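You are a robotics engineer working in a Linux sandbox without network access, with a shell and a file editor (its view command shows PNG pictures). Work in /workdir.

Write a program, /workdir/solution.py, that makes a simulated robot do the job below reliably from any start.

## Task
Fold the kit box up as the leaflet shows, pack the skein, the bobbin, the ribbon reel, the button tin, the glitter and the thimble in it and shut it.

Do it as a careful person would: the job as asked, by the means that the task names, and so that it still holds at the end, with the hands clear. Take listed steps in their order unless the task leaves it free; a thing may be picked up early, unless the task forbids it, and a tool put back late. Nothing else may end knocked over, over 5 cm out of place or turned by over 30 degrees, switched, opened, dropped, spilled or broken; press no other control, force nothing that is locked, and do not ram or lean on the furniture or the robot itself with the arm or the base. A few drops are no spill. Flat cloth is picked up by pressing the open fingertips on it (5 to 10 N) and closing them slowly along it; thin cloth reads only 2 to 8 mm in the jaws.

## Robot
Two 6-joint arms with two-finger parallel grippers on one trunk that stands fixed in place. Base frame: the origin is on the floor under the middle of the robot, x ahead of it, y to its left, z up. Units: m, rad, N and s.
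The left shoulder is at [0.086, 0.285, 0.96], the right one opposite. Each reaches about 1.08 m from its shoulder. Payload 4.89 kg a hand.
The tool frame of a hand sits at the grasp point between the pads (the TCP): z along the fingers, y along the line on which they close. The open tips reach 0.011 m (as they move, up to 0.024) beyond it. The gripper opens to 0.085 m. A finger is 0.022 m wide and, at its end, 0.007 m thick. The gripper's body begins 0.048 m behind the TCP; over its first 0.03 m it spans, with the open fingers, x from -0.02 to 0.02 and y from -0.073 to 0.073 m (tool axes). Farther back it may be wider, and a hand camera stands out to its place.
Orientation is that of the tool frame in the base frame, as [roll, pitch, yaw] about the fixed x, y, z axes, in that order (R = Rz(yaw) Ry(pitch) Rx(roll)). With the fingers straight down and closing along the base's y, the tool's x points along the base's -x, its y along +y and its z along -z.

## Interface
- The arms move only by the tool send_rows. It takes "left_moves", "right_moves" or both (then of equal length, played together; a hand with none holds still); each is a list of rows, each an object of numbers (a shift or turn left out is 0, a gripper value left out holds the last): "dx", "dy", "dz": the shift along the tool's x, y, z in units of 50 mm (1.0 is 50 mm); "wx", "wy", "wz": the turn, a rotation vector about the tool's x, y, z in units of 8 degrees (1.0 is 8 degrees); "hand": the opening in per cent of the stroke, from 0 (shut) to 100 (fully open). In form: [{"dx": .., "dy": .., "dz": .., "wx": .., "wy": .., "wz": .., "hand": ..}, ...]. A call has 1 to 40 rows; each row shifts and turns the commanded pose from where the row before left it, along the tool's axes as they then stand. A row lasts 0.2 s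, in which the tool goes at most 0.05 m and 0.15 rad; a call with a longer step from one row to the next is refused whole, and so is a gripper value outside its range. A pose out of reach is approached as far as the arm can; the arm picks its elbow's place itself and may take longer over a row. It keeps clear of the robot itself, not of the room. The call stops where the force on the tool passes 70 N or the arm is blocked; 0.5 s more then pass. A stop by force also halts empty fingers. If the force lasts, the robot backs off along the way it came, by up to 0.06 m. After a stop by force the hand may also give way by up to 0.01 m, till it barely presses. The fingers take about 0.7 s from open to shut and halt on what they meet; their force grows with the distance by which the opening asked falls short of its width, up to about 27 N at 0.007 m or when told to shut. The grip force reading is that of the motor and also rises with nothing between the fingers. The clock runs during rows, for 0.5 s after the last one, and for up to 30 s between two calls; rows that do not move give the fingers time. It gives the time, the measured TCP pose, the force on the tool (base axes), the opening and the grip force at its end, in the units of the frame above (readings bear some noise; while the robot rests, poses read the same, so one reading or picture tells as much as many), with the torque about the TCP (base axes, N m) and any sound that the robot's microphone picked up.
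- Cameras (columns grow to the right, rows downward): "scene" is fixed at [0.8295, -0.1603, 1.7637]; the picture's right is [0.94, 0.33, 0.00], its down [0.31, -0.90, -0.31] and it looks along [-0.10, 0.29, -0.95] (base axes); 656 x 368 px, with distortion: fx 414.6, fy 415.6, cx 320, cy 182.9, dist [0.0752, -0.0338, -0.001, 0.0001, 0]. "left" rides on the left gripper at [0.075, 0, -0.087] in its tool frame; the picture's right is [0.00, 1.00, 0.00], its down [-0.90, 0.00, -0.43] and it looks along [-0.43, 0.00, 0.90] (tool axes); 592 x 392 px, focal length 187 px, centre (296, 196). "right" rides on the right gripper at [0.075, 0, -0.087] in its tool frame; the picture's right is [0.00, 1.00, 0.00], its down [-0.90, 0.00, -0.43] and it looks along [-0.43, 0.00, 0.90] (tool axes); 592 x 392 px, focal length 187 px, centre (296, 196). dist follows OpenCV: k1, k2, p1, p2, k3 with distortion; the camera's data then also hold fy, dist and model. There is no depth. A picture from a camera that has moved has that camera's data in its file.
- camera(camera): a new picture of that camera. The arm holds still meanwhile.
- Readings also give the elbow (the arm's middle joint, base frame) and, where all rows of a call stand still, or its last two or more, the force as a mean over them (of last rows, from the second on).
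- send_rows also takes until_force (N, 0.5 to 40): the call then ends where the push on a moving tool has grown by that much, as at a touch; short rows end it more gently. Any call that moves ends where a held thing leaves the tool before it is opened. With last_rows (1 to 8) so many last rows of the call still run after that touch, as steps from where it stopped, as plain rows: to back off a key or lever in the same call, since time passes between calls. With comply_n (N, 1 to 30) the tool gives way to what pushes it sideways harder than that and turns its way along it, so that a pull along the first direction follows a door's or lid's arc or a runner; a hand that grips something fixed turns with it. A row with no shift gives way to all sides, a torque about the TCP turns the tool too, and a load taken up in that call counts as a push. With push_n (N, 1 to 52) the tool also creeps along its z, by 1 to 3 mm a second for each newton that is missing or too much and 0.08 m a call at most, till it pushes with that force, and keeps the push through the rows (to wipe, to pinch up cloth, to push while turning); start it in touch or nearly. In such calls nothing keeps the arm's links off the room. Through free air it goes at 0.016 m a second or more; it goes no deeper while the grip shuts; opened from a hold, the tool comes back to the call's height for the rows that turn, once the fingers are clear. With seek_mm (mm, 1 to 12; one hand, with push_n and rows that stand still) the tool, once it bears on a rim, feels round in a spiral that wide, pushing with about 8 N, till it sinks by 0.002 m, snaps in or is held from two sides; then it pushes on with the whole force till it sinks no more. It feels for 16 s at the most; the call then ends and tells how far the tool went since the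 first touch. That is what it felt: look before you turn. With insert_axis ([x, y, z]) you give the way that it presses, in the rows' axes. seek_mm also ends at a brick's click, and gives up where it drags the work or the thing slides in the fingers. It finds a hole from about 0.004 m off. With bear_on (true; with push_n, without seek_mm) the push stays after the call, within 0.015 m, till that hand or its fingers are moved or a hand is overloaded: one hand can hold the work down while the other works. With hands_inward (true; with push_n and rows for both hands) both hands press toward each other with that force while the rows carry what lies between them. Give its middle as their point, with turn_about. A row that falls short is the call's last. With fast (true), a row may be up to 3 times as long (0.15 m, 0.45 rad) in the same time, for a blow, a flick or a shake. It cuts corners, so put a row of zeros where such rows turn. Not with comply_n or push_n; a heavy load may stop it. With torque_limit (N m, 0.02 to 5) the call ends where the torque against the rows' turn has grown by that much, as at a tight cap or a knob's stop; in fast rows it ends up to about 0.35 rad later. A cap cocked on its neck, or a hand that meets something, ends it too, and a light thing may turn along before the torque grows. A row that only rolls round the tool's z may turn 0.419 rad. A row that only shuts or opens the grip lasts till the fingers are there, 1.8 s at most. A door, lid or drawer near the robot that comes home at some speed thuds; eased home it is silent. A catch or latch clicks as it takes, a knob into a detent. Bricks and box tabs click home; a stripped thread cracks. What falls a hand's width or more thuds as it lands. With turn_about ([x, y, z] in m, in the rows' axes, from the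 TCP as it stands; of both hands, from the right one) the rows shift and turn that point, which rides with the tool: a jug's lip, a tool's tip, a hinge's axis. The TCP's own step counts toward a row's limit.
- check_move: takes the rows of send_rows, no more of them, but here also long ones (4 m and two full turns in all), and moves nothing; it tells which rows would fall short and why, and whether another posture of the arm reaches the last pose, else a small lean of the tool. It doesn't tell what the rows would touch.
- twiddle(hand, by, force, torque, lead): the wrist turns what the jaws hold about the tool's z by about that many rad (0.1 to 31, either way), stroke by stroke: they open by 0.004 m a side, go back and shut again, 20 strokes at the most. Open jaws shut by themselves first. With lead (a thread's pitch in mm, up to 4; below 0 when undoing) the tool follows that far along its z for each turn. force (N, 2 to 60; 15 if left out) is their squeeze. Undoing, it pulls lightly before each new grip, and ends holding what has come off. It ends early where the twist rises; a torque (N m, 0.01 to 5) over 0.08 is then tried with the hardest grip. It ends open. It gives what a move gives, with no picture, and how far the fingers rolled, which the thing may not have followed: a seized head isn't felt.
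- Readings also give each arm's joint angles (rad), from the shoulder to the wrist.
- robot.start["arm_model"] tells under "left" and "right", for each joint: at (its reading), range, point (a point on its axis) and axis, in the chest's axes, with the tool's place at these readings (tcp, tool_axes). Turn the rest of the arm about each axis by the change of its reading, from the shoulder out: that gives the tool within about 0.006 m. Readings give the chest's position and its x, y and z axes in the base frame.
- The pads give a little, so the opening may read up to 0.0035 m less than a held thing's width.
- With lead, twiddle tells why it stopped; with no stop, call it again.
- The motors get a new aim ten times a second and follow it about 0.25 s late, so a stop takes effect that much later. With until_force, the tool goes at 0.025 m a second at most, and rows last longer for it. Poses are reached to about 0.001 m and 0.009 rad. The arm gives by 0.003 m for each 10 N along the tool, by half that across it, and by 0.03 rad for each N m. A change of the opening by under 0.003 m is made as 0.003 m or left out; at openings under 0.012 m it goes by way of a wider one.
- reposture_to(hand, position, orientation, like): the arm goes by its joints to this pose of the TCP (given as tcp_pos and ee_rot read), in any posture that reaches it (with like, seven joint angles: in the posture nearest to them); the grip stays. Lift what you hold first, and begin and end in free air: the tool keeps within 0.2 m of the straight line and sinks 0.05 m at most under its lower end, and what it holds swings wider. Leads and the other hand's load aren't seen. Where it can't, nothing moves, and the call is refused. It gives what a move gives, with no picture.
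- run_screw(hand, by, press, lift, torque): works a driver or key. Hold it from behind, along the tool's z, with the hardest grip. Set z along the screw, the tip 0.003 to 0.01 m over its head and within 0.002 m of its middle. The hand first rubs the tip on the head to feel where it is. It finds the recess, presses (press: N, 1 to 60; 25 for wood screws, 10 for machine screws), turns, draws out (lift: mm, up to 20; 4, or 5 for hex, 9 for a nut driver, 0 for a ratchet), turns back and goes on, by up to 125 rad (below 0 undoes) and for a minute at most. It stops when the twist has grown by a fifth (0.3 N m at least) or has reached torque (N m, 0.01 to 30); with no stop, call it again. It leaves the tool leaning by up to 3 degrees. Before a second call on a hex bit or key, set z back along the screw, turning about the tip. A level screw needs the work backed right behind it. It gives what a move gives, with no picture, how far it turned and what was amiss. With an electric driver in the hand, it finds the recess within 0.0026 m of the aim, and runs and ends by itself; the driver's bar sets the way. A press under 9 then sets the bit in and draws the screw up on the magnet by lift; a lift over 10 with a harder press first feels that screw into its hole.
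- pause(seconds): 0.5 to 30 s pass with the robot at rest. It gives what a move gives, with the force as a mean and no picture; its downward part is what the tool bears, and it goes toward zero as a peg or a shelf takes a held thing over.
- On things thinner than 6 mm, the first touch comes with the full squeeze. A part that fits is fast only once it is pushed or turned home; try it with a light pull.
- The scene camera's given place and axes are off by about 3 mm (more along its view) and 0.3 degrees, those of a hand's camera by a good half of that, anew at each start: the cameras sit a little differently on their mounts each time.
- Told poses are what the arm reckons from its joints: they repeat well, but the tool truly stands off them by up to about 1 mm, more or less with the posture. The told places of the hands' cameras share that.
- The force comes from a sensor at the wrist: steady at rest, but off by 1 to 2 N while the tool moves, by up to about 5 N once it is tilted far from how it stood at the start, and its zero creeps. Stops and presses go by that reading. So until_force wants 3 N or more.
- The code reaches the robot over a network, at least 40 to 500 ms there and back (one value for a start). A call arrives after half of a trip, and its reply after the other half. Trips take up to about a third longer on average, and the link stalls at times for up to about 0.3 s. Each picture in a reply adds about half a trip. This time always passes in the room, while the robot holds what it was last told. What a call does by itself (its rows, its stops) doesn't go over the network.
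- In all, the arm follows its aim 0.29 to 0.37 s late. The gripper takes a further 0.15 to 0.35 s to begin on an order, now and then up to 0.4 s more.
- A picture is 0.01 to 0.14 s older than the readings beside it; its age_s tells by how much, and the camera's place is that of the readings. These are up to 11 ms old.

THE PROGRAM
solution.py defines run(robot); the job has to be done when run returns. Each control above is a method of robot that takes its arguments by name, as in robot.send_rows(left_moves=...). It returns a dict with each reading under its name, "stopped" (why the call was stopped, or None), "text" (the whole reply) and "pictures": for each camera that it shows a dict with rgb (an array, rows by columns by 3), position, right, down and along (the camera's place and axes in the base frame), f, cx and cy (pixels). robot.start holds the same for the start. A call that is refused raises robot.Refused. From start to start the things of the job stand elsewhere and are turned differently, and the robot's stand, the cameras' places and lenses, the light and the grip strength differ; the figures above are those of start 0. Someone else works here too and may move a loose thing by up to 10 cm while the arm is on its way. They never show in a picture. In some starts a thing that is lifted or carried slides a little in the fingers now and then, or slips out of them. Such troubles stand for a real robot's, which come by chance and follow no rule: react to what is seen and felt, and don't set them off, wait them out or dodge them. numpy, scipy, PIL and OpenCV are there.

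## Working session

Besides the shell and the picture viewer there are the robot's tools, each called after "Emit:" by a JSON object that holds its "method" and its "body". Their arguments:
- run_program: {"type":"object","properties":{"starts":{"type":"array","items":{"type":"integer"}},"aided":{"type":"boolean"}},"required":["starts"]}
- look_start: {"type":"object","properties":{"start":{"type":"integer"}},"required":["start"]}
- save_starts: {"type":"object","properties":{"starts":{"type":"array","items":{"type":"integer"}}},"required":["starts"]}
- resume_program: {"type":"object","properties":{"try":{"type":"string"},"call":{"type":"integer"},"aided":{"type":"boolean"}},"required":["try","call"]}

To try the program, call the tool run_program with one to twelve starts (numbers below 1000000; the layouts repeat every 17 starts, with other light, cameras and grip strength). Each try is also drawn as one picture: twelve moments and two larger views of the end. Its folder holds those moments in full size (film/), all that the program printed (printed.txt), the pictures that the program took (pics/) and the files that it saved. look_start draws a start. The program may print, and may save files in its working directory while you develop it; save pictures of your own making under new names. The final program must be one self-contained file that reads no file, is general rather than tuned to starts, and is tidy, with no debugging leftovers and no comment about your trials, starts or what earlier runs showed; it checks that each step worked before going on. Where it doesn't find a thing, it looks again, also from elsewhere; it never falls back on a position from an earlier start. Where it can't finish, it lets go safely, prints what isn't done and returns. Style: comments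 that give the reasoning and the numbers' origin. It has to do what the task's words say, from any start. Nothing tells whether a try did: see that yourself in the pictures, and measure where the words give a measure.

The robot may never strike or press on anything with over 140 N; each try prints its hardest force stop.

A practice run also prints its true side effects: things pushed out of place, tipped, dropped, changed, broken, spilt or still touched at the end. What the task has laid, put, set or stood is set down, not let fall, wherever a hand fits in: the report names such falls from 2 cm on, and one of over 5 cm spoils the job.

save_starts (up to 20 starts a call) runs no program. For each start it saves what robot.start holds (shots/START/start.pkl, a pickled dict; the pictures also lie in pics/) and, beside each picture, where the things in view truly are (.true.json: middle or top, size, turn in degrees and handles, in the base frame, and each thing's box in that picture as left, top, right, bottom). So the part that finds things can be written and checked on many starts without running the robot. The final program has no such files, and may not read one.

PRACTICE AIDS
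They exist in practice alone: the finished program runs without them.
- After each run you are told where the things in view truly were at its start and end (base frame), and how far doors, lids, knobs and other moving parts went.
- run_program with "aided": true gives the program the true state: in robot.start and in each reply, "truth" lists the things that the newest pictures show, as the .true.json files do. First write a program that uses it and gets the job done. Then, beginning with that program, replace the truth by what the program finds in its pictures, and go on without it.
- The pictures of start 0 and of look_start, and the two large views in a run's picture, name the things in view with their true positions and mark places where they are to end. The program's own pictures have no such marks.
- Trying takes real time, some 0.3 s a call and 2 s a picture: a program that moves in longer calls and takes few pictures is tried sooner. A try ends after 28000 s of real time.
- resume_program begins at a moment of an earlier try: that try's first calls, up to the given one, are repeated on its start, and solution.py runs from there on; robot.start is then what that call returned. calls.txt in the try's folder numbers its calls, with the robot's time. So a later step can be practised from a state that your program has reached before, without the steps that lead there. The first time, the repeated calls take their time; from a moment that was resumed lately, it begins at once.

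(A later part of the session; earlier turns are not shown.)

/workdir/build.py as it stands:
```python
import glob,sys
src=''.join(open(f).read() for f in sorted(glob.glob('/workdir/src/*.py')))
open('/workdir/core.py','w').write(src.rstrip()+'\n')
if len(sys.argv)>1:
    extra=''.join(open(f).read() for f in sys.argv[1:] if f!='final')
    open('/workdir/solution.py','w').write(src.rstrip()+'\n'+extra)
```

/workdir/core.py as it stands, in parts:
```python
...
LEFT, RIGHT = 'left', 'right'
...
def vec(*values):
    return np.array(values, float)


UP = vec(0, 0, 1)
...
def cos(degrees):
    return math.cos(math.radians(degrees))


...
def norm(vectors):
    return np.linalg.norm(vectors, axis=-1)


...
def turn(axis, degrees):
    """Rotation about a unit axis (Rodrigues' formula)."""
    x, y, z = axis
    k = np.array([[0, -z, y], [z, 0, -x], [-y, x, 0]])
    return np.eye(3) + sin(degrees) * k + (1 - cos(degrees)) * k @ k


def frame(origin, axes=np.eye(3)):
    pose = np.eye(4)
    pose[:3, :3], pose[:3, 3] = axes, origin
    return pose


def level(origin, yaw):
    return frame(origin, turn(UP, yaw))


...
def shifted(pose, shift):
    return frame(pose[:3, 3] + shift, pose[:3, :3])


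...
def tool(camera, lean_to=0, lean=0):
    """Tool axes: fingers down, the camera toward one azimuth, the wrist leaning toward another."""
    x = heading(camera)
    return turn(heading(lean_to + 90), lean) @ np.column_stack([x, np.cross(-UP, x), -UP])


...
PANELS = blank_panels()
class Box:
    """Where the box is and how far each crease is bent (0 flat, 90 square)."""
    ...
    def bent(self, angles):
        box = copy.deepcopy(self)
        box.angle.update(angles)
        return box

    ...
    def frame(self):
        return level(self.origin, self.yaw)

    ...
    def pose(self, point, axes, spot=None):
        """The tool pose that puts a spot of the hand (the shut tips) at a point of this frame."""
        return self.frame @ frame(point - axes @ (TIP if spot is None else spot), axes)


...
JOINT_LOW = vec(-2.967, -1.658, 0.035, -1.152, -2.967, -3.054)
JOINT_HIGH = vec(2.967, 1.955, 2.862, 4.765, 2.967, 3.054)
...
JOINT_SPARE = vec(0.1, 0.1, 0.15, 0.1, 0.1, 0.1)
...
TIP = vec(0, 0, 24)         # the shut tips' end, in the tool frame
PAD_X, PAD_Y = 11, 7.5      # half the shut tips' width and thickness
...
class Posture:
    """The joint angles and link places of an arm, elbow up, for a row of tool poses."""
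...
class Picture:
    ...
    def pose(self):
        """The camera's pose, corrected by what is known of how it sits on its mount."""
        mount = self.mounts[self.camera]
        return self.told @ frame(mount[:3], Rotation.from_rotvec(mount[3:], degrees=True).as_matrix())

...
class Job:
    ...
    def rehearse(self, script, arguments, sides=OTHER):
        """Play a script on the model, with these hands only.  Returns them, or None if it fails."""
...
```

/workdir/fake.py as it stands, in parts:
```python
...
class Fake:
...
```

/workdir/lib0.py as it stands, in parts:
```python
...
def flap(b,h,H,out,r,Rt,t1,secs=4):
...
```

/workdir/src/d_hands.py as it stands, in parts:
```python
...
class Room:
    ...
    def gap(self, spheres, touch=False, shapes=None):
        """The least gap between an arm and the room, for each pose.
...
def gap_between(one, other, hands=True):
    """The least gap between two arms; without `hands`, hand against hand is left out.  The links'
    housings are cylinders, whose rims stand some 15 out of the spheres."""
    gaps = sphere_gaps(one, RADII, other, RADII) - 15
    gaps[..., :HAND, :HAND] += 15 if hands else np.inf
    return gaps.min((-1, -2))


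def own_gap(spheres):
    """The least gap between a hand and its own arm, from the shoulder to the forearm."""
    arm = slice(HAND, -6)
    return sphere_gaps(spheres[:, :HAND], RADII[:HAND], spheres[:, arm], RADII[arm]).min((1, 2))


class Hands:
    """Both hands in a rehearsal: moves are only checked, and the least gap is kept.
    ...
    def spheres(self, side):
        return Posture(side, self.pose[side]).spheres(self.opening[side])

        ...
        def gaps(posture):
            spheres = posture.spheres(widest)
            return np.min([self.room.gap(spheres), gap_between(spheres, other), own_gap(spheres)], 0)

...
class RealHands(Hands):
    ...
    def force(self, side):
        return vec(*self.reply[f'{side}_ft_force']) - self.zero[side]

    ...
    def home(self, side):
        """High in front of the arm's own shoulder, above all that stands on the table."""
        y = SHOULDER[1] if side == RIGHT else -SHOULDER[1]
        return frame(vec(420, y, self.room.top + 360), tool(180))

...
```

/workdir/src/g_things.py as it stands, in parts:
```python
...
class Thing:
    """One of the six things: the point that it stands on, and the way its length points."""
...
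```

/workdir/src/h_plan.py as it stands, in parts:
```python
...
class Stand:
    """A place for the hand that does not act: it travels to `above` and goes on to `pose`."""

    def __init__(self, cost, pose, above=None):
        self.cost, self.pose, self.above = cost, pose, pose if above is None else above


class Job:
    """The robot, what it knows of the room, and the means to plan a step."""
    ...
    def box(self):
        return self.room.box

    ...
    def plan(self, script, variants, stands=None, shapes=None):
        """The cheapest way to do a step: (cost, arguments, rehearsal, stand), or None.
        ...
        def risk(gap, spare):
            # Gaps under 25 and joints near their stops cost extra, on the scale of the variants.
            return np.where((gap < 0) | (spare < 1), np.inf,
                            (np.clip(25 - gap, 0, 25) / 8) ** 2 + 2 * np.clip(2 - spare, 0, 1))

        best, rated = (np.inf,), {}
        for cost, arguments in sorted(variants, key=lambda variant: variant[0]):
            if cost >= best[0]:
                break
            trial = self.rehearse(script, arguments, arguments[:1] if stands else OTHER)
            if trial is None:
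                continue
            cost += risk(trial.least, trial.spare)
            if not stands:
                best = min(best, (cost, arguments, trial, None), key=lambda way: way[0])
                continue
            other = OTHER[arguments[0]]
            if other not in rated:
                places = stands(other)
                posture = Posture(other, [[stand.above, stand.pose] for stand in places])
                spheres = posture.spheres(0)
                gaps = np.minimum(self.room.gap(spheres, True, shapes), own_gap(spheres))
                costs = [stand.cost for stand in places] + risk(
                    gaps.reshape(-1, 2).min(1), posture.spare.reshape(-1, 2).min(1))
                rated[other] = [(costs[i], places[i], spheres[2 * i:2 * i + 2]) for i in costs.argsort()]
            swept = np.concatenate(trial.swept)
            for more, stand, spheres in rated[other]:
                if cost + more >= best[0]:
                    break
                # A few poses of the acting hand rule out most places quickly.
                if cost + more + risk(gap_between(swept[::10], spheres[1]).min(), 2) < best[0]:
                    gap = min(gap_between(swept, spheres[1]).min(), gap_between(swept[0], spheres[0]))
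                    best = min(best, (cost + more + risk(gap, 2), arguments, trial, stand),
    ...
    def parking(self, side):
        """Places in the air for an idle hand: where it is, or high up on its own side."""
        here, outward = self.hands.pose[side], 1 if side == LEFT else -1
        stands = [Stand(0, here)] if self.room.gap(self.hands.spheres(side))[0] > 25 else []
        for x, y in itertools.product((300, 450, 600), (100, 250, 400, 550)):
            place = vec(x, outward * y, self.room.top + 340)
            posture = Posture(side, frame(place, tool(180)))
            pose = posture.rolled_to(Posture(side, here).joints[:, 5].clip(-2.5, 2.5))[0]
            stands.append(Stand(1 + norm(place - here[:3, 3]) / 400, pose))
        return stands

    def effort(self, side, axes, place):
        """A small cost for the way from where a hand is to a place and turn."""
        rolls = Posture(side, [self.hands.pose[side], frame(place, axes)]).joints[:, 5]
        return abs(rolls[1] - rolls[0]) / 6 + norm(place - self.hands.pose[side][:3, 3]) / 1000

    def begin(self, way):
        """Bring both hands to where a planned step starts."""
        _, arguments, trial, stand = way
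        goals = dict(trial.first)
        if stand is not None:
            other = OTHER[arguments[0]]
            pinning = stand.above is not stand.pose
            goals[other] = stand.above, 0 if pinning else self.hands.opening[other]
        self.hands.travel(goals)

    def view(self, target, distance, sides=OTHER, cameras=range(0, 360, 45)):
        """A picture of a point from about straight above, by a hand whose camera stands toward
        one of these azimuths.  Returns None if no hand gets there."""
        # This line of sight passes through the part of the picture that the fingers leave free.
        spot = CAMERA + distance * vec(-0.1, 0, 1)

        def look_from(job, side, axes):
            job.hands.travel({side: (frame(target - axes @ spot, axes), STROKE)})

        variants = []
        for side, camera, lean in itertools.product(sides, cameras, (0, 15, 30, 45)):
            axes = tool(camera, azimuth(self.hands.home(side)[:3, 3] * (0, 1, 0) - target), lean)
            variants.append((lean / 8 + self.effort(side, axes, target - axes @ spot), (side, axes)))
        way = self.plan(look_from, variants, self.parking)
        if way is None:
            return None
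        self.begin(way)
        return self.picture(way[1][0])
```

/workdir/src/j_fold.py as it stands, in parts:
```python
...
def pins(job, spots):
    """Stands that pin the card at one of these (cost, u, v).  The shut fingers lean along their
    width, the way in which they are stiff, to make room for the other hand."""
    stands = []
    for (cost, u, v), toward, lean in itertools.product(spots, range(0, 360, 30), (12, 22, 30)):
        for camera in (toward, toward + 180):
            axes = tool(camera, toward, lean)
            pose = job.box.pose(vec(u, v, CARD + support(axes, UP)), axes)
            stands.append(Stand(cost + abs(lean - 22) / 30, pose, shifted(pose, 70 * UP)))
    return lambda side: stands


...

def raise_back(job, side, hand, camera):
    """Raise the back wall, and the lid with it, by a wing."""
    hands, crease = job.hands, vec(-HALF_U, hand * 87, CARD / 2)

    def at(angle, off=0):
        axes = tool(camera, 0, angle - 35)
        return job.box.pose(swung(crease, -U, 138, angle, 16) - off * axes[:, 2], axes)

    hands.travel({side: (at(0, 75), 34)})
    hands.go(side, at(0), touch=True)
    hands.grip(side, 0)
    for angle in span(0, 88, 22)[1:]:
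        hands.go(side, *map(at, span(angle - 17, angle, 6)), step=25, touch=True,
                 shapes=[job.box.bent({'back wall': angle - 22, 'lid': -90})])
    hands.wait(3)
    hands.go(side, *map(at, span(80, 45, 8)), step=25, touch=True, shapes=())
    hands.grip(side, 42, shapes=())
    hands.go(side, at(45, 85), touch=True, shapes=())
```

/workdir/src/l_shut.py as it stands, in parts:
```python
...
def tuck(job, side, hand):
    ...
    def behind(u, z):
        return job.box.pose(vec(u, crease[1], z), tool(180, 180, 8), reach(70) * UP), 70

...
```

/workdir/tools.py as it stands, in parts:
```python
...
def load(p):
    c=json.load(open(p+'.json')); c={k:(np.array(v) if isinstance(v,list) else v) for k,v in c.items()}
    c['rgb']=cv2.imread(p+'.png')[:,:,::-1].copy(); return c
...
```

```bash
cd /workdir && python - <<'E'
s=open('src/h_plan.py').read()
s=s.replace('''    """A place for the hand that does not act: it travels to `above` and goes on to `pose`."""

    def __init__(self, cost, pose, above=None):
        self.cost, self.pose, self.above = cost, pose, pose if above is None else above
''','''    """A place for the hand that does not act: in the air, or pressing down with a force."""

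    def __init__(self, cost, pose, force=0):
        self.cost, self.pose, self.force = cost, pose, force
        self.above = shifted(pose, 70 * UP) if force else pose
''')
s=s.replace('''                costs = [stand.cost for stand in places] + risk(
                    gaps.reshape(-1, 2).min(1), posture.spare.reshape(-1, 2).min(1))
''','''                costs = [stand.cost for stand in places] + self.effort(other, posture)[::2] + risk(
                    gaps.reshape(-1, 2).min(1), posture.spare.reshape(-1, 2).min(1))
''')
s=s.replace('''            cost += risk(trial.least, trial.spare)
''','''            cost += risk(trial.least, trial.spare) + sum(
                self.effort(side, Posture(side, pose))[0] for side, (pose, _) in trial.first.items())
''')
s=s.replace('''            stands.append(Stand(1 + norm(place - here[:3, 3]) / 400, pose))''','''            stands.append(Stand(1, pose))''')
s=s.replace('''    def effort(self, side, axes, place):
        """A small cost for the way from where a hand is to a place and turn."""
        rolls = Posture(side, [self.hands.pose[side], frame(place, axes)]).joints[:, 5]
        return abs(rolls[1] - rolls[0]) / 6 + norm(place - self.hands.pose[side][:3, 3]) / 1000
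''','''    def effort(self, side, posture):
        """A small cost for the way from where an arm is to each pose of a posture."""
        here = self.hands.pose[side]
        roll = posture.joints[:, 5] - Posture(side, here).joints[:, 5]
        return np.abs(roll) / 8 + norm(posture.poses[:, :3, 3] - here[:3, 3]) / 1000
''')
s=s.replace('''            pinning = stand.above is not stand.pose
            goals[other] = stand.above, 0 if pinning else self.hands.opening[other]
''','''            goals[other] = stand.above, 0 if stand.force else self.hands.opening[other]
''')
s=s.replace("variants.append((lean / 8 + self.effort(side, axes, target - axes @ spot), (side, axes)))","variants.append((lean / 8, (side, axes)))")
open('src/h_plan.py','w').write(s)
s=open('src/j_fold.py').read()
s=s.replace("pose, shifted(pose, 70 * UP)))","pose, 30))")
open('src/j_fold.py','w').write(s)
E
cat > src/k_steps.py <<'E'
# ---------------------------------------------------------------------------------------------
# The ways of doing each fold
# ---------------------------------------------------------------------------------------------

HANDED = {-1: RIGHT, 1: LEFT}


def plan_bend(job, name, more=0):
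    """The pin stands nearly in line with the push, or the blank would turn about it."""
    _, crease, out, _ = PANELS[name]
    kind, along = name.split()[-1], np.cross(UP, out)
    depths = {'side': (126, 150, 100), 'wing': (109, 135, 87), 'flap': (96, 130, 170, 250)}[kind]
    spots = [(abs(off) / 40 + i / 5, *(crease - depth * out + off * along)[:2])
             for i, depth in enumerate(depths) for off in (-25, 0, 25)]
    variants = [(abs(off) / 40 + abs(lean) / 3, (side, name, off, camera, lean, more))
                for side in OTHER for off in (0, -20, 20) for camera in (0, 180) for lean in (0, -8, 8)]
    shapes = [job.box.bent({name: angle}) for angle in (45, 90, 135, 165)]
    return job.plan(bend, variants, pins(job, spots), shapes)


def plan_ear(job, name, more=0):
    end, hand = np.sign(PANELS[name][1][:2])
    spots = [(abs(u + 30) / 100 + abs(v + 20) / 100, end * u, hand * v)
             for u in (-70, -30, 10) for v in (-50, -20, 10)]
    variants = [(abs(cos(camera)), (side, name, camera, more))
                for side in OTHER for camera in range(0, 360, 45)]
    shapes = [job.box.bent({name: angle}) for angle in (-40, 45, 90, 135, 165)]
    return job.plan(bend_ear, variants, pins(job, spots), shapes)


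def plan_two(job, first, second, stands, shapes):
    """A step that one hand begins while the other pins the box, and that both finish."""
    ways = [job.plan(second, [(0, (side, hand))]) for side in OTHER for hand in HANDED]
    return job.plan(first, [way[:2] for way in ways if way], stands, shapes)


def plan_front(job):
    spots = [(abs(u + 35) / 100, u, v) for u in (-35, -70, -120) for v in (-35, 0, 35)]
    shapes = [job.box.bent({'front wall': 90, 'wall top': 90})]
    return plan_two(job, raise_front, roll, pins(job, spots), shapes)


def plan_back(job):
    spots = [(0, u, v) for u in (0, 30) for v in (-35, 0, 35)]
    variants = [(0, (side, hand, camera)) for side in OTHER for hand in HANDED for camera in (0, 180)]
    shapes = [job.box.bent({'back wall': angle}) for angle in (45, 75, 95)]
    return job.plan(raise_back, variants, pins(job, spots), shapes)


def plan_shut(job):
    # The pin bears on the outer half of the front wall's top, clear of the flap.
    stands = [Stand(0, job.box.pose(vec(92, hand * 25, 60), tool(camera, hand * 90, 45)), 16)
              for hand in HANDED for camera in (0, 180)]
    shapes = [job.box.bent({'back wall': 90, 'lid': 49})]
    return plan_two(job, lower_lid, tuck, lambda side: stands, shapes)


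E
cat > t_plan.py <<'E'
from dev import *
from fake import Fake
import sys
rooms=pickle.load(open('/workdir/rooms.pkl','rb'))
def make(i,items=True,leaf=True):
    job=Job(Fake(i)); r=rooms[i]; job.room.table=r['table']; job.room.leaflet=r['leaflet'] if leaf else level(vec(3000,3000,740),0); job.room.box=Box(*r['box'])
    if items: job.room.things={n:Thing(n,(*p[:2],740),y) for n,(p,y) in r['items'].items()}
    for s in OTHER: job.hands.pose[s]=job.hands.home(s)
    return job
def steps(job):
    b=job.box
    for h in (RIGHT,LEFT):
        yield h[0]+'S',lambda:plan_bend(job,h+' side')
        b.angle[h+' side']=90
        for e in('front','back'): b.angle[f'{h} {e} ear']=-40
    for e in('front','back'):
        for h in (RIGHT,LEFT):
            yield h[0]+e[0]+'E',lambda:plan_ear(job,f'{h} {e} ear'); b.angle[f'{h} {e} ear']=90
    yield 'front',lambda:plan_front(job)
    b.angle.update({'front wall':90,'wall top':90,'inner wall':90})
    for n,a in (('right wing',90),('left wing',90),('flap',70)):
        yield n[0]+'W',lambda:plan_bend(job,n); b.angle[n]=a
    yield 'back',lambda:plan_back(job); b.angle['back wall']=32
    job.room.things={}
    yield 'shut',lambda:plan_shut(job)
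def show(w):
    if not w: return '--'
    a=w[1]; return f"{w[0]:.1f}{a[0][0].upper()}"
if __name__=='__main__':
    for i in map(int,sys.argv[1:]):
        job=make(i); out=[]
        if i==0: job.box.origin[:2]=599,161; job.box.yaw=0
        for n,f in steps(job):
            t=time.time(); w=f(); out.append(f'{n}:{show(w)}({time.time()-t:.1f}s)')
            if i==0 and w: print(n,w[1],'least',round(w[2].least),'spare',round(w[2].spare,1))
        print(i,' '.join(out))
E
python build.py; python t_plan.py 0 5 1
```

```text
rS ('right', 'right side', 0, 0, 0, 0) least 79 spare 8.5
lS ('left', 'left side', 0, 0, 0, 0) least 22 spare 5.6
rfE ('right', 'right front ear', 270, 0) least 39 spare 4.8
lfE ('left', 'left front ear', 90, 0) least 24 spare 7.2
rbE ('right', 'right back ear', 270, 0) least 39 spare 7.0
lbE ('left', 'left back ear', 90, 0) least 39 spare 3.3
front ('left', -1) least 51 spare 5.5
rW ('right', 'right wing', 0, 0, 0, 0) least 79 spare 5.2
lW ('left', 'left wing', -20, 0, 0, 0) least 79 spare 1.7
fW ('right', 'flap', 0, 0, 0, 0) least 41 spare 6.8
back ('right', -1, 180) least 35 spare 3.9
0 rS:1.0R(0.6s) lS:1.3L(0.4s) rfE:1.1R(0.4s) lfE:1.2L(0.2s) rbE:1.2R(0.5s) lbE:1.1L(0.4s) front:3.9L(0.2s) rW:1.1R(0.7s) lW:2.1L(0.6s) fW:1.6R(0.7s) back:1.4R(0.3s) shut:--(0.0s)
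5 rS:1.1R(0.5s) lS:2.9L(0.8s) rfE:1.1R(0.2s) lfE:1.6R(0.3s) rbE:1.4R(0.4s) lbE:1.2L(0.4s) front:--(0.1s) rW:0.9R(0.7s) lW:1.1L(0.6s) fW:1.0L(0.6s) back:8.1R(0.2s) shut:--(0.0s)
1 rS:1.1R(0.4s) lS:1.4L(0.2s) rfE:2.4L(0.3s) lfE:1.7L(0.2s) rbE:1.8R(0.5s) lbE:1.3L(0.2s) front:4.2L(0.2s) rW:1.5R(0.5s) lW:3.8L(0.4s) fW:--(2.0s) back:--(0.1s) shut:--(0.0s)
```

```bash
cd /workdir && cat > t_dbg.py <<'E'
from t_plan import *
import traceback
def trace(job,script,args,sides=OTHER):
    old=Hands.move
    def mv(self,tracks,step=30,touch=False,shapes=None,close=False,**o):
        self.least=self.spare=np.inf; n=len(self.swept); p0=dict(self.pose); o0=dict(self.opening); err=''
        st=self.steps(tracks,15)
        try: old(self,tracks,step,touch,shapes,close,**o)
        except NoWay as e: err=str(e)
        out=[]
        for s,(P,op) in st.items():
            po=Posture(s,P); S=po.spheres(op); self.pose[s]=P[-1]; self.opening[s]=op[-1]
            room=np.minimum(po.joints-JOINT_LOW,JOINT_HIGH-po.joints)/JOINT_SPARE
            out.append(f"{s[0]} room{self.room.gap(S,touch,shapes).min():.0f} own{own_gap(S).min():.0f} spare{po.spare.min():.1f}(j{room.min(0).argmin()}) q5 {po.joints[0,5]:.1f}..{po.joints[-1,5]:.1f}")
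        if len(self.pose)==2:
            B={s:(Posture(s,st[s][0]).spheres(st[s][1]) if s in st else self.spheres(s)) for s in OTHER}
            out.append(f"hh{gap_between(B[LEFT],B[RIGHT]).min():.0f} ll{gap_between(B[LEFT],B[RIGHT],False).min():.0f}")
        print('  L%d'%[f for f in traceback.extract_stack() if f.name==script.__name__][-1].lineno,' | '.join(out),err)
        self.least=np.inf
    Hands.move=mv
    job.rehearse(script,args,sides); Hands.move=old
def folded(job):
    job.box.angle.update({n:90 for n in PANELS if n not in('floor','lid')}); job.box.angle.update({'flap':70,'back wall':32})
if __name__=='__main__':
    job=make(0,False); job.box.origin[:2]=599,161; job.box.yaw=0; folded(job)
    trace(job,tuck,(LEFT,1)); trace(job,lower_lid,(LEFT,1),[LEFT]); trace(job,roll,(LEFT,-1))
E
python t_dbg.py
```

```text
  L1477 l room85 own95 spare6.4(j2) q5 -1.6..-1.6 | r room85 own103 spare6.4(j2) q5 -1.0..-1.0 | hh49 ll74 
  L1478 l room85 own95 spare6.4(j2) q5 -1.6..-1.6 | hh49 ll72 
  L1479 r room85 own102 spare6.0(j2) q5 -1.0..-1.0 | hh39 ll57 
  L1481 l room85 own90 spare4.2(j2) q5 -1.6..0.4 | hh42 ll42 
  L1484 l room85 own87 spare4.4(j2) q5 0.4..0.3 | hh35 ll35 
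  L1485 r room85 own103 spare3.4(j2) q5 -1.0..-1.1 | hh35 ll35 
  L1487 r room85 own100 spare3.6(j2) q5 -1.1..-1.0 | hh-7 ll-7 something is in the way
  L1490 r room85 own100 spare7.1(j2) q5 -1.0..-1.0 | hh-7 ll-7 something is in the way
  L1491 r room85 own100 spare6.7(j2) q5 -1.0..-1.0 | hh-5 ll-5 something is in the way
  L1492 l room85 own87 spare4.2(j2) q5 0.3..0.4 | hh20 ll20 
  L1442 l room80 own103 spare3.4(j2) q5 -1.3..-1.3 
  L1449 l room85 own94 spare1.6(j2) q5 -1.3..-1.6 
  L1334 l room85 own82 spare5.5(j2) q5 0.2..0.2 | r room85 own91 spare9.0(j2) q5 1.3..1.3 | hh63 ll76 
  L1336 r room85 own91 spare8.0(j2) q5 1.3..1.4 | hh3 ll53 
  L1337 r room85 own90 spare8.0(j2) q5 1.4..1.4 | hh-16 ll53 
  L1338 l room85 own73 spare5.2(j2) q5 0.2..0.2 | hh-16 ll46 
  L1341 l room85 own73 spare5.3(j2) q5 0.2..0.2 | r room85 own89 spare8.2(j2) q5 1.4..1.4 | hh-30 ll21 
  L1343 r room85 own89 spare8.3(j2) q5 1.4..0.5 | hh-23 ll19 
  L1344 l room85 own73 spare5.2(j2) q5 0.2..0.2 | r room85 own89 spare8.3(j2) q5 0.5..0.5 | hh-8 ll34 
  L1346 r room85 own89 spare8.2(j2) q5 0.5..0.4 | hh3 ll34 
  L1347 l room85 own73 spare5.1(j2) q5 0.2..0.2 | hh68 ll84 
```

```bash
cd /workdir && sed -i 's/tool(180, 180, 8), reach(70)/tool(180, 180, 15), reach(70)/' src/l_shut.py && python build.py && cat > t_scan.py <<'E'
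from t_plan import *
os=__import__('os')
def total(job,skip=('rS','rfE','rbE','lbE')):
    worst=(0,''); tot=0
    for n,f in steps(job):
        if n in skip: continue
        w=f()
        if not w: return f'-{n}'
        tot+=w[0]; worst=max(worst,(w[0],n))
    return f'{tot:.0f}{worst[1][:2]}'
if __name__=='__main__':
  for yaw in map(int,sys.argv[1:]):
    print('yaw',yaw)
    for y in (300,225,150,75,0,-75,-150):
        row=[]
        for x in (500,560,620,680,740):
            job=make(0,False,False); job.room.table=None; job.box.origin[:2]=x,y; job.box.yaw=yaw
            row.append(total(job))
        print(f'{y:5d}',' '.join(f'{r:8s}' for r in row),flush=True)
E
export OMP_NUM_THREADS=1 OPENBLAS_NUM_THREADS=1; (python t_scan.py 0 -20 > tmp/s1.txt &  python t_scan.py 20 -45 > tmp/s2.txt; wait); cat tmp/s1.txt tmp/s2.txt
```

```text
yaw 0
  300 -lW      -fW      -back    -front   -front  
  225 -lW      -shut    -back    -back    -front  
  150 -fW      -shut    -shut    -back    -front  
   75 -fW      -shut    -shut    -shut    -front  
    0 -fW      -shut    -shut    -front   -front  
  -75 -fW      -shut    -shut    -shut    -lfE    
 -150 -fW      -shut    -shut    -back    -front  
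yaw -20
  300 -fW      -fW      -back    -back    -shut   
  225 -fW      -fW      -back    -back    -front  
  150 -fW      -back    -back    -back    -front  
   75 -fW      -shut    -shut    -front   -front  
    0 -fW      -shut    -shut    -shut    -lfE    
  -75 -fW      -shut    -shut    -shut    -lfE    
 -150 -fW      -shut    -shut    -shut    -front  
yaw 20
  300 -lW      -lW      -front   -front   -front  
  225 -lW      -back    -back    -front   -front  
  150 -fW      -shut    -shut    -shut    -front  
   75 -fW      -shut    -shut    -shut    -front  
    0 -fW      -shut    -shut    -shut    -front  
  -75 -fW      -shut    -shut    -front   -front  
 -150 -fW      -back    -back    -back    -front  
yaw -45
  300 -rW      -shut    -shut    -shut    -rW     
  225 -fW      -shut    -shut    -shut    -shut   
  150 -back    -back    -shut    -shut    -front  
   75 -fW      -back    -shut    -front   -lfE    
    0 -back    -back    -shut    -front   -lfE    
  -75 -back    -shut    -shut    -front   -lfE    
 -150 -shut    -shut    -front   -front   -front  
```

```bash
cd /workdir && export OMP_NUM_THREADS=1 OPENBLAS_NUM_THREADS=1; cat > t_x.py <<'E'
from t_dbg import *
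job=make(0,False,False); job.room.table=None; job.box.origin[:2]=599,161; job.box.yaw=0; folded(job)
trace(job,tuck,(LEFT,1)); print(plan_shut(job))
for hand in (-1,1):
  for cam in (0,180):
    P=job.box.pose(vec(92, hand * 25, 60), tool(cam, hand * 90, 45)); po=Posture(RIGHT,P); S=po.spheres(0)
    t=job.rehearse(lower_lid,(LEFT,1),[LEFT]); sw=np.concatenate(t.swept)
    print(hand,cam,po.spare,job.room.gap(S,True,[job.box.bent({'back wall': 90, 'lid': 49})]),own_gap(S),gap_between(sw,S[0]).min())
E
python t_x.py
```

```text
  L1477 l room85 own95 spare6.4(j2) q5 -1.6..-1.6 | r room85 own103 spare6.4(j2) q5 -1.0..-1.0 | hh49 ll74 
  L1478 l room85 own95 spare6.4(j2) q5 -1.6..-1.6 | hh49 ll72 
  L1479 r room85 own102 spare6.0(j2) q5 -1.0..-1.0 | hh39 ll57 
  L1481 l room85 own86 spare3.8(j2) q5 -1.6..0.4 | hh44 ll59 
  L1484 l room85 own82 spare3.9(j2) q5 0.4..0.3 | hh63 ll63 
  L1485 r room85 own103 spare3.4(j2) q5 -1.0..-1.1 | hh63 ll63 
  L1487 r room85 own100 spare3.6(j2) q5 -1.1..-1.0 | hh20 ll20 
  L1490 r room85 own100 spare7.1(j2) q5 -1.0..-1.0 | hh20 ll20 
  L1491 r room85 own100 spare6.7(j2) q5 -1.0..-1.0 | hh22 ll22 
  L1492 l room85 own82 spare3.7(j2) q5 0.3..0.4 | hh46 ll46 
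None
-1 0 [3.81] [-25.66] [83.32] 99.76502389369338
-1 180 [9.15] [-25.66] [83.32] 99.76502389369338
1 0 [-0.23] [-25.66] [80.81] -58.21193112348578
1 180 [-0.23] [-25.66] [80.81] -58.21193112348578
```

```bash
cd /workdir && python - <<'E'
s=open('src/k_steps.py').read()
s=s.replace('''    stands = [Stand(0, job.box.pose(vec(92, hand * 25, 60), tool(camera, hand * 90, 45)), 16)
              for hand in HANDED for camera in (0, 180)]
''','''    stands = []
    for hand, toward, lean in itertools.product(HANDED, (75, 55, 30, 0), (30, 45)):
        axes = tool(hand * toward, hand * toward, lean)
        edge = vec(87, hand * 35, 54.5)
        stands.append(Stand(0, job.box.pose(edge, axes, TIP + PAD_X * U), 18))
''')
s=s.replace('''    variants = [(0, (side, hand, camera)) for side in OTHER for hand in HANDED for camera in (0, 180)]
''','''    variants = [(abs(slant - 40) / 20, (side, hand, camera, slant)) for side in OTHER
                for hand in HANDED for camera in (0, 180) for slant in (25, 40, 55)]
''')
open('src/k_steps.py','w').write(s)
s=open('src/j_fold.py').read()
s=s.replace("def raise_back(job, side, hand, camera):","def raise_back(job, side, hand, camera, slant):").replace("tool(camera, 0, angle - 35)","tool(camera, 0, angle - slant)")
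open('src/j_fold.py','w').write(s)
E
python build.py; cat > t_scan.py <<'E'
from t_plan import *
def total(job,keep):
    worst=(0,''); tot=0; who=''
    for n,f in steps(job):
        if n not in keep: continue
        w=f()
        if not w: return f'-'
        tot+=w[0]; worst=max(worst,(w[0],n)); who=w[1][0][0].upper()+('+' if w[1][1]==1 else '-' if w[1][1]==-1 else '')
    return f'{tot:.0f}{who}'
if __name__=='__main__':
  keep=sys.argv[1].split(','); yaws=(20,0,-20,-40,-60); print(keep,yaws)
  for y in (375,300,225,150,75,0,-75,-150):
    row=[]
    for yaw in yaws:
        for x in (440,500,560,620,680,740):
            job=make(0,False,False); job.room.table=None; job.box.origin[:2]=x,y; job.box.yaw=yaw
            row.append(total(job,keep))
        row.append('|')
    print(f'{y:5d}',' '.join(f'{r:4s}' if r!='|' else r for r in row),flush=True)
E
export OMP_NUM_THREADS=1 OPENBLAS_NUM_THREADS=1; (python t_scan.py shut > tmp/s1.txt ; python t_scan.py front >> tmp/s1.txt; python t_scan.py back >> tmp/s1.txt) &  (python t_scan.py rW,lW,fW > tmp/s2.txt); wait; cat tmp/s1.txt tmp/s2.txt
```

```text
['shut'] (20, 0, -20, -40, -60)
  375 -    -    -    -    -    -    | -    -    -    -    -    -    | -    -    -    -    -    -    | -    -    -    -    -    -    | -    -    -    -    -    -    |
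  300 -    -    -    -    -    -    | -    -    -    -    -    -    | -    -    -    -    -    -    | -    -    -    -    -    -    | -    -    -    -    -    -    |
  225 11R- 10R- 11R- 11R- 11R- -    | -    -    -    -    -    -    | -    -    -    4L+  -    -    | -    -    4L+  3L+  3L+  -    | -    -    -    -    -    -    |
  150 5R-  4R-  4R-  5R-  6R-  6R-  | -    -    4L+  4L+  -    -    | -    -    -    3L+  2L+  -    | -    -    4L+  2L+  2L+  3L+  | -    -    -    -    13L+ 13L+ |
   75 4R-  2R-  2R-  2R-  3R-  3R-  | 5L+  4L+  5L+  7L+  9L+  -    | -    -    4L+  2L+  2L+  -    | -    -    3L+  2L+  2L+  3L+  | -    4L+  4L+  5L+  5L+  6L+  |
    0 5R-  3R-  2R-  2R-  2R-  3R-  | 6L+  7L+  9L+  11L+ -    -    | 5L+  3L+  2L+  2L+  2L+  3L+  | -    3L+  2L+  2L+  2L+  3L+  | 3L+  2L+  2L+  2L+  3L+  -    |
  -75 -    -    4R-  2R-  2R-  -    | 5R-  4R-  5R-  7R-  9R-  -    | 4L+  2L+  2L+  2L+  3L+  3L+  | 3L+  2L+  2L+  2L+  2L+  3L+  | 2L+  2L+  2L+  2L+  2L+  -    |
 -150 -    -    -    3R-  2R-  -    | -    -    4R-  4R-  -    -    | 5L+  4L+  4L+  5L+  6L+  6L+  | 2L+  2L+  2L+  2L+  2L+  -    | 2L+  2L+  2L+  2L+  -    -    |
['front'] (20, 0, -20, -40, -60)
  375 7L-  4L-  -    -    -    -    | -    4L-  4L-  -    -    -    | -    6L-  6L-  6L-  -    -    | 10R+ 9L-  8L-  7L-  6L-  -    | -    -    -    -    -    -    |
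  300 5L-  4L-  4L-  -    -    -    | 6L-  4L-  4L-  4L-  -    -    | 8L-  6L-  6L-  6L-  6L-  8L-  | 8L-  6L-  6L-  6L-  6L-  6L-  | -    -    -    -    -    -    |
  225 4L-  4L-  4L-  4L-  -    -    | 4L-  4L-  4L-  4L-  4L-  -    | 5L-  4L-  4L-  4L-  5L-  -    | 6L-  6L-  6L-  6L-  6L-  6L-  | 9L-  8R+  9R+  10L- 11L- 13L- |
  150 4L-  4L-  4L-  4L-  4L-  -    | 4L-  4L-  4L-  4L-  4L-  -    | 4L-  4L-  4L-  4L-  4L-  -    | 6L-  6L-  6L-  6L-  6L-  -    | 6L-  6L-  6L-  6L-  6L-  11L- |
   75 4L-  4L-  4L-  4L-  4L-  -    | 4L-  4L-  4L-  4L-  4L-  -    | 4L-  4L-  4L-  4L-  -    -    | 4L-  4L-  5L-  6L-  -    -    | 6L-  6L-  6L-  6L-  6L-  -    |
    0 4L-  4L-  4L-  4R+  4L-  -    | 4L-  4L-  4L-  4L-  -    -    | 4R+  4R+  4R+  4L-  4R+  -    | 4L-  4L-  4L-  7L-  12R+ -    | 6L-  6L-  6L-  6L-  -    -    |
  -75 4R+  4R+  4R+  4R+  -    -    | 4R+  4R+  4R+  4R+  4R+  -    | 4R+  4R+  4R+  4R+  4R+  -    | 5L-  4L-  7L-  9R+  -    -    | 12L+ 6L-  7L-  -    -    -    |
 -150 4R+  4R+  4R+  4R+  4R+  -    | 4R+  4R+  4R+  4R+  4R+  -    | 4R+  4R+  4R+  4R+  4R+  -    | 4R+  4R+  5R+  6R+  -    -    | 11R+ 12R+ -    -    -    -    |
['back'] (20, 0, -20, -40, -60)
  375 -    -    -    -    -    -    | -    -    -    -    -    -    | -    -    -    4L+  2L+  -    | 3L+  2L+  1L+  1L+  2L+  10L+ | 1L+  1L+  1L+  1L+  2L+  9L+  |
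  300 2R-  -    -    -    -    -    | -    -    -    -    -    -    | -    -    -    -    3L+  3L+  | -    -    3L+  1L+  1L+  1L+  | 1L+  1L+  1L+  1L+  1L+  1L+  |
  225 3R-  3R-  -    4L+  3L+  -    | 4R-  2R-  1R-  -    -    3L+  | -    -    -    -    3L+  -    | -    -    4L+  2L+  1L+  1L+  | 2L+  1L+  1L+  1L+  1L+  1L+  |
  150 4R-  2R-  1R-  2L+  2L+  2L+  | 3R-  1R-  1R-  1R-  3L+  3L+  | -    -    -    -    3L+  3L+  | -    -    -    2L+  1L+  2L+  | -    2L+  1L+  1L+  1L+  2L+  |
   75 6R-  2L+  1L+  1L+  2L+  2L+  | 4R-  1R-  2R-  1R-  1R-  1L+  | -    2R-  2R-  2R-  3R-  6R-  | -    -    -    2L+  2L+  -    | -    2L+  1L+  1L+  1L+  -    |
    0 -    2L+  1L+  2L+  2L+  2L+  | 5L+  3L+  2L+  1L+  1L+  2L+  | -    2R-  1R-  2R-  2R-  2R-  | -    -    3L+  18R- -    -    | -    2L+  1L+  1L+  -    -    |
  -75 -    2L+  2L+  2L+  3L+  6L+  | 4L+  1L+  2L+  1L+  1L+  1R-  | 6L+  2R-  1R-  1R-  2R-  2R-  | 11R- 5R-  6R-  2L+  17R- -    | 3L+  2L+  1L+  -    -    -    |
 -150 -    -    -    -    3R-  3R-  | 3L+  1L+  1L+  1L+  3R-  3R-  | 4L+  2L+  1L+  2R-  2R-  2R-  | 3L+  2R-  2R-  8R-  -    -    | 2L+  2L+  -    -    -    -    |
['rW', 'lW', 'fW'] (20, 0, -20, -40, -60)
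  375 -    -    -    7R   4R   4L   | -    -    -    18R  8R   5R   | -    -    -    17R  7L   7L   | -    -    23L  -    -    -    | -    -    -    -    -    -    |
  300 -    -    -    6R   4R   4R   | -    -    -    9R   4R   4R   | -    -    -    12R  9L   4L   | -    -    14L  6L   5L   -    | -    -    13L  -    -    -    |
  225 -    -    8R   5R   3R   3R   | -    -    11R  5R   4R   3L   | -    -    -    10R  5R   4L   | -    23R  10R  8L   4L   4L   | -    21L  9L   6L   7L   -    |
  150 -    -    5R   3R   3R   3R   | -    -    6R   4R   3L   3L   | -    -    11R  4R   4R   3L   | -    -    14R  8L   4L   4L   | -    13L  6L   5L   4L   4L   |
   75 -    -    3R   3R   3R   3R   | -    -    4L   3L   3L   3L   | -    -    5R   4R   3L   3L   | -    -    6R   5R   3L   3L   | 21R  9L   5L   4L   4L   4L   |
    0 -    -    4L   3R   3R   3R   | -    -    3L   3L   3L   3L   | -    -    4R   3L   3L   3L   | -    6R   4R   4L   3L   3L   | 15R  8R   4L   4L   4L   4L   |
  -75 -    -    5L   4L   3R   3R   | -    -    4R   3R   3R   3R   | -    -    3L   3L   3L   3L   | -    4R   4L   3L   3L   3L   | 9R   5L   3L   3L   3L   4L   |
 -150 -    -    11L  4L   4L   3R   | -    -    6L   4L   3R   3R   | -    -    5L   3L   3L   3L   | -    3L   3L   3L   3L   3L   | 6L   3L   3L   3L   3L   4L   |
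```

```bash
cd /workdir && sed -i 's/yaws=(20,0,-20,-40,-60)/yaws=(100,80,60,40,30)/; s/for y in (375,300,225,150,75,0,-75,-150)/for y in (375,338,300,262,225,150)/' t_scan.py; export OMP_NUM_THREADS=1 OPENBLAS_NUM_THREADS=1; (python t_scan.py shut > tmp/s1.txt ; python t_scan.py front >> tmp/s1.txt; python t_scan.py back >> tmp/s1.txt) &  (python t_scan.py rW,lW,fW > tmp/s2.txt); wait; cat tmp/s1.txt tmp/s2.txt
```

```text
['shut'] (100, 80, 60, 40, 30)
  375 -    -    -    -    -    -    | -    -    -    -    -    -    | -    -    -    -    -    -    | -    11R- -    -    -    -    | -    -    -    -    -    -    |
  338 -    -    -    -    -    -    | -    -    -    -    -    -    | 2R-  -    -    -    -    -    | 8R-  6R-  6R-  -    -    -    | -    -    -    -    -    -    |
  300 -    -    -    -    -    -    | 3R-  -    -    -    -    -    | 2R-  2R-  -    -    -    -    | 4R-  3R-  3R-  -    -    -    | 11R- 10R- 10R- 9R-  -    -    |
  262 -    -    -    -    -    -    | 2R-  -    -    -    -    -    | 2R-  2R-  3R-  -    -    -    | 2R-  2R-  2R-  2R-  -    -    | 6R-  6R-  6R-  6R-  -    -    |
  225 -    -    -    -    -    -    | 2R-  2R-  -    -    -    -    | 2R-  2R-  2R-  -    -    -    | 2R-  2R-  2R-  2R-  -    -    | 3R-  3R-  3R-  4R-  4R-  -    |
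  150 -    -    -    -    -    -    | 3R-  3R-  5R-  -    -    -    | 2R-  2R-  2R-  2R-  -    -    | 2R-  2R-  2R-  2R-  2R-  -    | 2R-  2R-  2R-  2R-  2R-  3R-  |
['front'] (100, 80, 60, 40, 30)
  375 -    -    -    -    -    -    | -    -    -    -    -    -    | -    -    -    -    -    -    | -    -    -    -    -    -    | 6L-  -    -    -    -    -    |
  338 -    -    -    -    -    -    | -    -    -    -    -    -    | -    -    -    -    -    -    | 5L-  -    -    -    -    -    | 5L-  4L-  -    -    -    -    |
  300 -    -    -    -    -    -    | -    -    -    -    -    -    | -    -    -    -    -    -    | 4L-  4L-  -    -    -    -    | 4L-  4L-  -    -    -    -    |
  262 -    -    -    -    -    -    | -    -    -    -    -    -    | 9L-  -    -    -    -    -    | 4L-  4L-  -    -    -    -    | 4L-  4L-  4L-  -    -    -    |
  225 -    -    -    -    -    -    | -    -    -    -    -    -    | 10L- -    -    -    -    -    | 4L-  4L-  4L-  -    -    -    | 4L-  4L-  4L-  5L-  -    -    |
  150 -    -    -    -    -    -    | 12L- 14R- -    -    -    -    | 11L- 12L- -    -    -    -    | 4L-  4L-  5L-  6L-  -    -    | 4L-  4L-  4L-  4L-  -    -    |
['back'] (100, 80, 60, 40, 30)
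  375 -    -    -    -    -    -    | -    -    -    -    -    -    | -    -    -    -    -    -    | -    -    -    -    -    -    | -    -    -    -    -    -    |
  338 -    -    -    -    -    -    | -    -    -    -    -    -    | -    -    -    -    -    -    | -    -    -    -    -    -    | -    -    -    -    -    -    |
  300 -    -    -    -    -    -    | -    -    -    -    -    -    | 18L+ -    -    -    -    -    | -    -    3L+  -    -    -    | -    -    -    4L+  -    -    |
  262 8R+  -    -    -    -    -    | -    -    -    -    -    -    | 16L+ -    -    -    -    -    | 13L+ 2L+  2L+  8L+  -    -    | -    -    -    3L+  -    -    |
  225 3R+  7R+  10R+ -    -    -    | -    -    -    -    -    -    | -    17L+ -    -    -    -    | 2R-  2L+  2L+  8L+  -    -    | -    1R-  2L+  2L+  2L+  -    |
  150 1R-  1R-  3R+  8R+  10R+ 10R+ | 1R-  1R-  -    -    -    -    | 2R-  2R-  -    -    -    -    | 3R-  2L+  2L+  8L+  -    -    | 2R-  1L+  2L+  2L+  2L+  8L+  |
['rW', 'lW', 'fW'] (100, 80, 60, 40, 30)
  375 4R   4R   4R   4R   4R   5R   | 5R   3R   3R   4R   4R   4R   | 14R  5R   5R   3R   3R   3R   | -    -    11R  6R   3R   3R   | -    -    -    8R   4R   3R   |
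  338 4R   4R   4R   4R   4R   5R   | 4R   3R   3R   4R   4R   4R   | 10R  5R   4R   3R   3R   3R   | -    -    6R   5R   3R   3R   | -    -    -    6R   4R   3R   |
  300 4R   4R   4R   4R   4R   7R   | 3R   3R   3R   4R   4R   4R   | 8R   5R   3R   3R   3R   3R   | -    11R  6R   4R   3R   3R   | -    -    11R  5R   3R   3R   |
  262 4R   4R   4R   4R   4R   8R   | 3R   3R   3R   4R   4R   4R   | 7R   3R   3R   3R   3R   3R   | -    8R   5R   3R   3R   3R   | -    21R  9R   5R   3R   3R   |
  225 4R   4R   4R   4R   4R   -    | 3R   3R   4R   4R   4R   4R   | 5R   3R   3R   3R   3R   3R   | -    7R   4R   3R   3R   3R   | -    18R  8R   4R   3R   3R   |
  150 4R   4R   4R   4R   4R   -    | 4R   4R   4R   4R   4R   4R   | 6R   3R   3R   3R   3R   4R   | -    3R   3R   3R   3R   3R   | -    9R   4R   3R   3R   3R   |
```

```bash
cd /workdir && export OMP_NUM_THREADS=1 OPENBLAS_NUM_THREADS=1; cat > t_x.py <<'E'
from t_dbg import *
job=make(0,False,False); job.room.table=None; job.box.origin[:2]=620,280; job.box.yaw=0; folded(job); job.box.angle['back wall']=0
for side in OTHER:
  for hand in (-1,1):
    for cam in (0,180):
      for sl in (40,55):
        t=job.rehearse(raise_back,(side,hand,cam,sl),[side]); print(side,hand,cam,sl,t and (round(t.least),round(t.spare,1)))
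trace(job,raise_back,(LEFT,1,180,40),[LEFT]); trace(job,raise_back,(RIGHT,-1,180,55),[RIGHT]); trace(job,raise_back,(RIGHT,-1,0,55),[RIGHT])
E
python t_x.py
```

```text
left -1 0 40 None
left -1 0 55 None
left -1 180 40 None
left -1 180 55 None
left 1 0 40 None
left 1 0 55 None
left 1 180 40 None
left 1 180 55 None
right -1 0 40 None
right -1 0 55 None
right -1 180 40 None
right -1 180 55 None
right 1 0 40 None
right 1 0 55 None
right 1 180 40 None
right 1 180 55 None
  L1358 l room-163 own-83 spare-7.6(j1) q5 -1.0..-1.0 out of the left arm's reach
  L1359 l room-1031 own-83 spare-12.5(j1) q5 -1.0..-0.5 out of the left arm's reach
  L1360 l room33 own-68 spare-6.0(j3) q5 -0.5..-0.5 out of the left arm's reach
  L1362 l room53 own-68 spare-6.0(j3) q5 -0.5..-0.3 out of the left arm's reach
  L1362 l room85 own79 spare0.7(j2) q5 -0.3..-0.2 out of the left arm's reach
  L1362 l room85 own98 spare3.6(j2) q5 -0.2..-0.1 
  L1362 l room85 own101 spare6.6(j2) q5 -0.1..-0.1 
  L1365 l room85 own98 spare3.7(j2) q5 -0.1..-0.2 
  L1366 l room85 own98 spare3.7(j2) q5 -0.2..-0.2 
  L1367 l room85 own98 spare3.7(j2) q5 -0.2..-0.2 
  L1358 r room12 own69 spare5.0(j4) q5 1.1..1.1 
  L1359 r room1 own66 spare5.0(j4) q5 1.1..0.9 
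  L1360 r room-1 own66 spare5.4(j4) q5 0.9..0.9 something is in the way
  L1362 r room1 own66 spare5.4(j4) q5 0.9..1.0 
  L1362 r room85 own91 spare7.7(j2) q5 1.0..0.9 
  L1362 r room85 own99 spare7.1(j2) q5 0.9..0.7 
  L1362 r room85 own100 spare2.3(j2) q5 0.7..0.5 
  L1365 r room85 own99 spare2.3(j2) q5 0.5..0.9 
  L1366 r room85 own99 spare9.3(j2) q5 0.9..0.9 
  L1367 r room85 own99 spare9.1(j2) q5 0.9..0.9 
  L1358 r room18 own69 spare5.0(j4) q5 -2.1..-2.1 
  L1359 r room11 own66 spare5.0(j4) q5 -2.1..-2.2 
  L1360 r room-1 own66 spare5.4(j4) q5 -2.2..-2.2 something is in the way
  L1362 r room11 own66 spare5.4(j4) q5 -2.2..-2.2 
  L1362 r room85 own91 spare7.7(j2) q5 -2.2..-2.3 
  L1362 r room85 own99 spare6.3(j5) q5 -2.3..-2.4 
  L1362 r room85 own100 spare2.3(j2) q5 -2.4..-2.6 
  L1365 r room85 own99 spare2.3(j2) q5 -2.6..-2.3 
  L1366 r room85 own99 spare7.8(j5) q5 -2.3..-2.3 
  L1367 r room85 own99 spare7.8(j5) q5 -2.3..-2.3 
```

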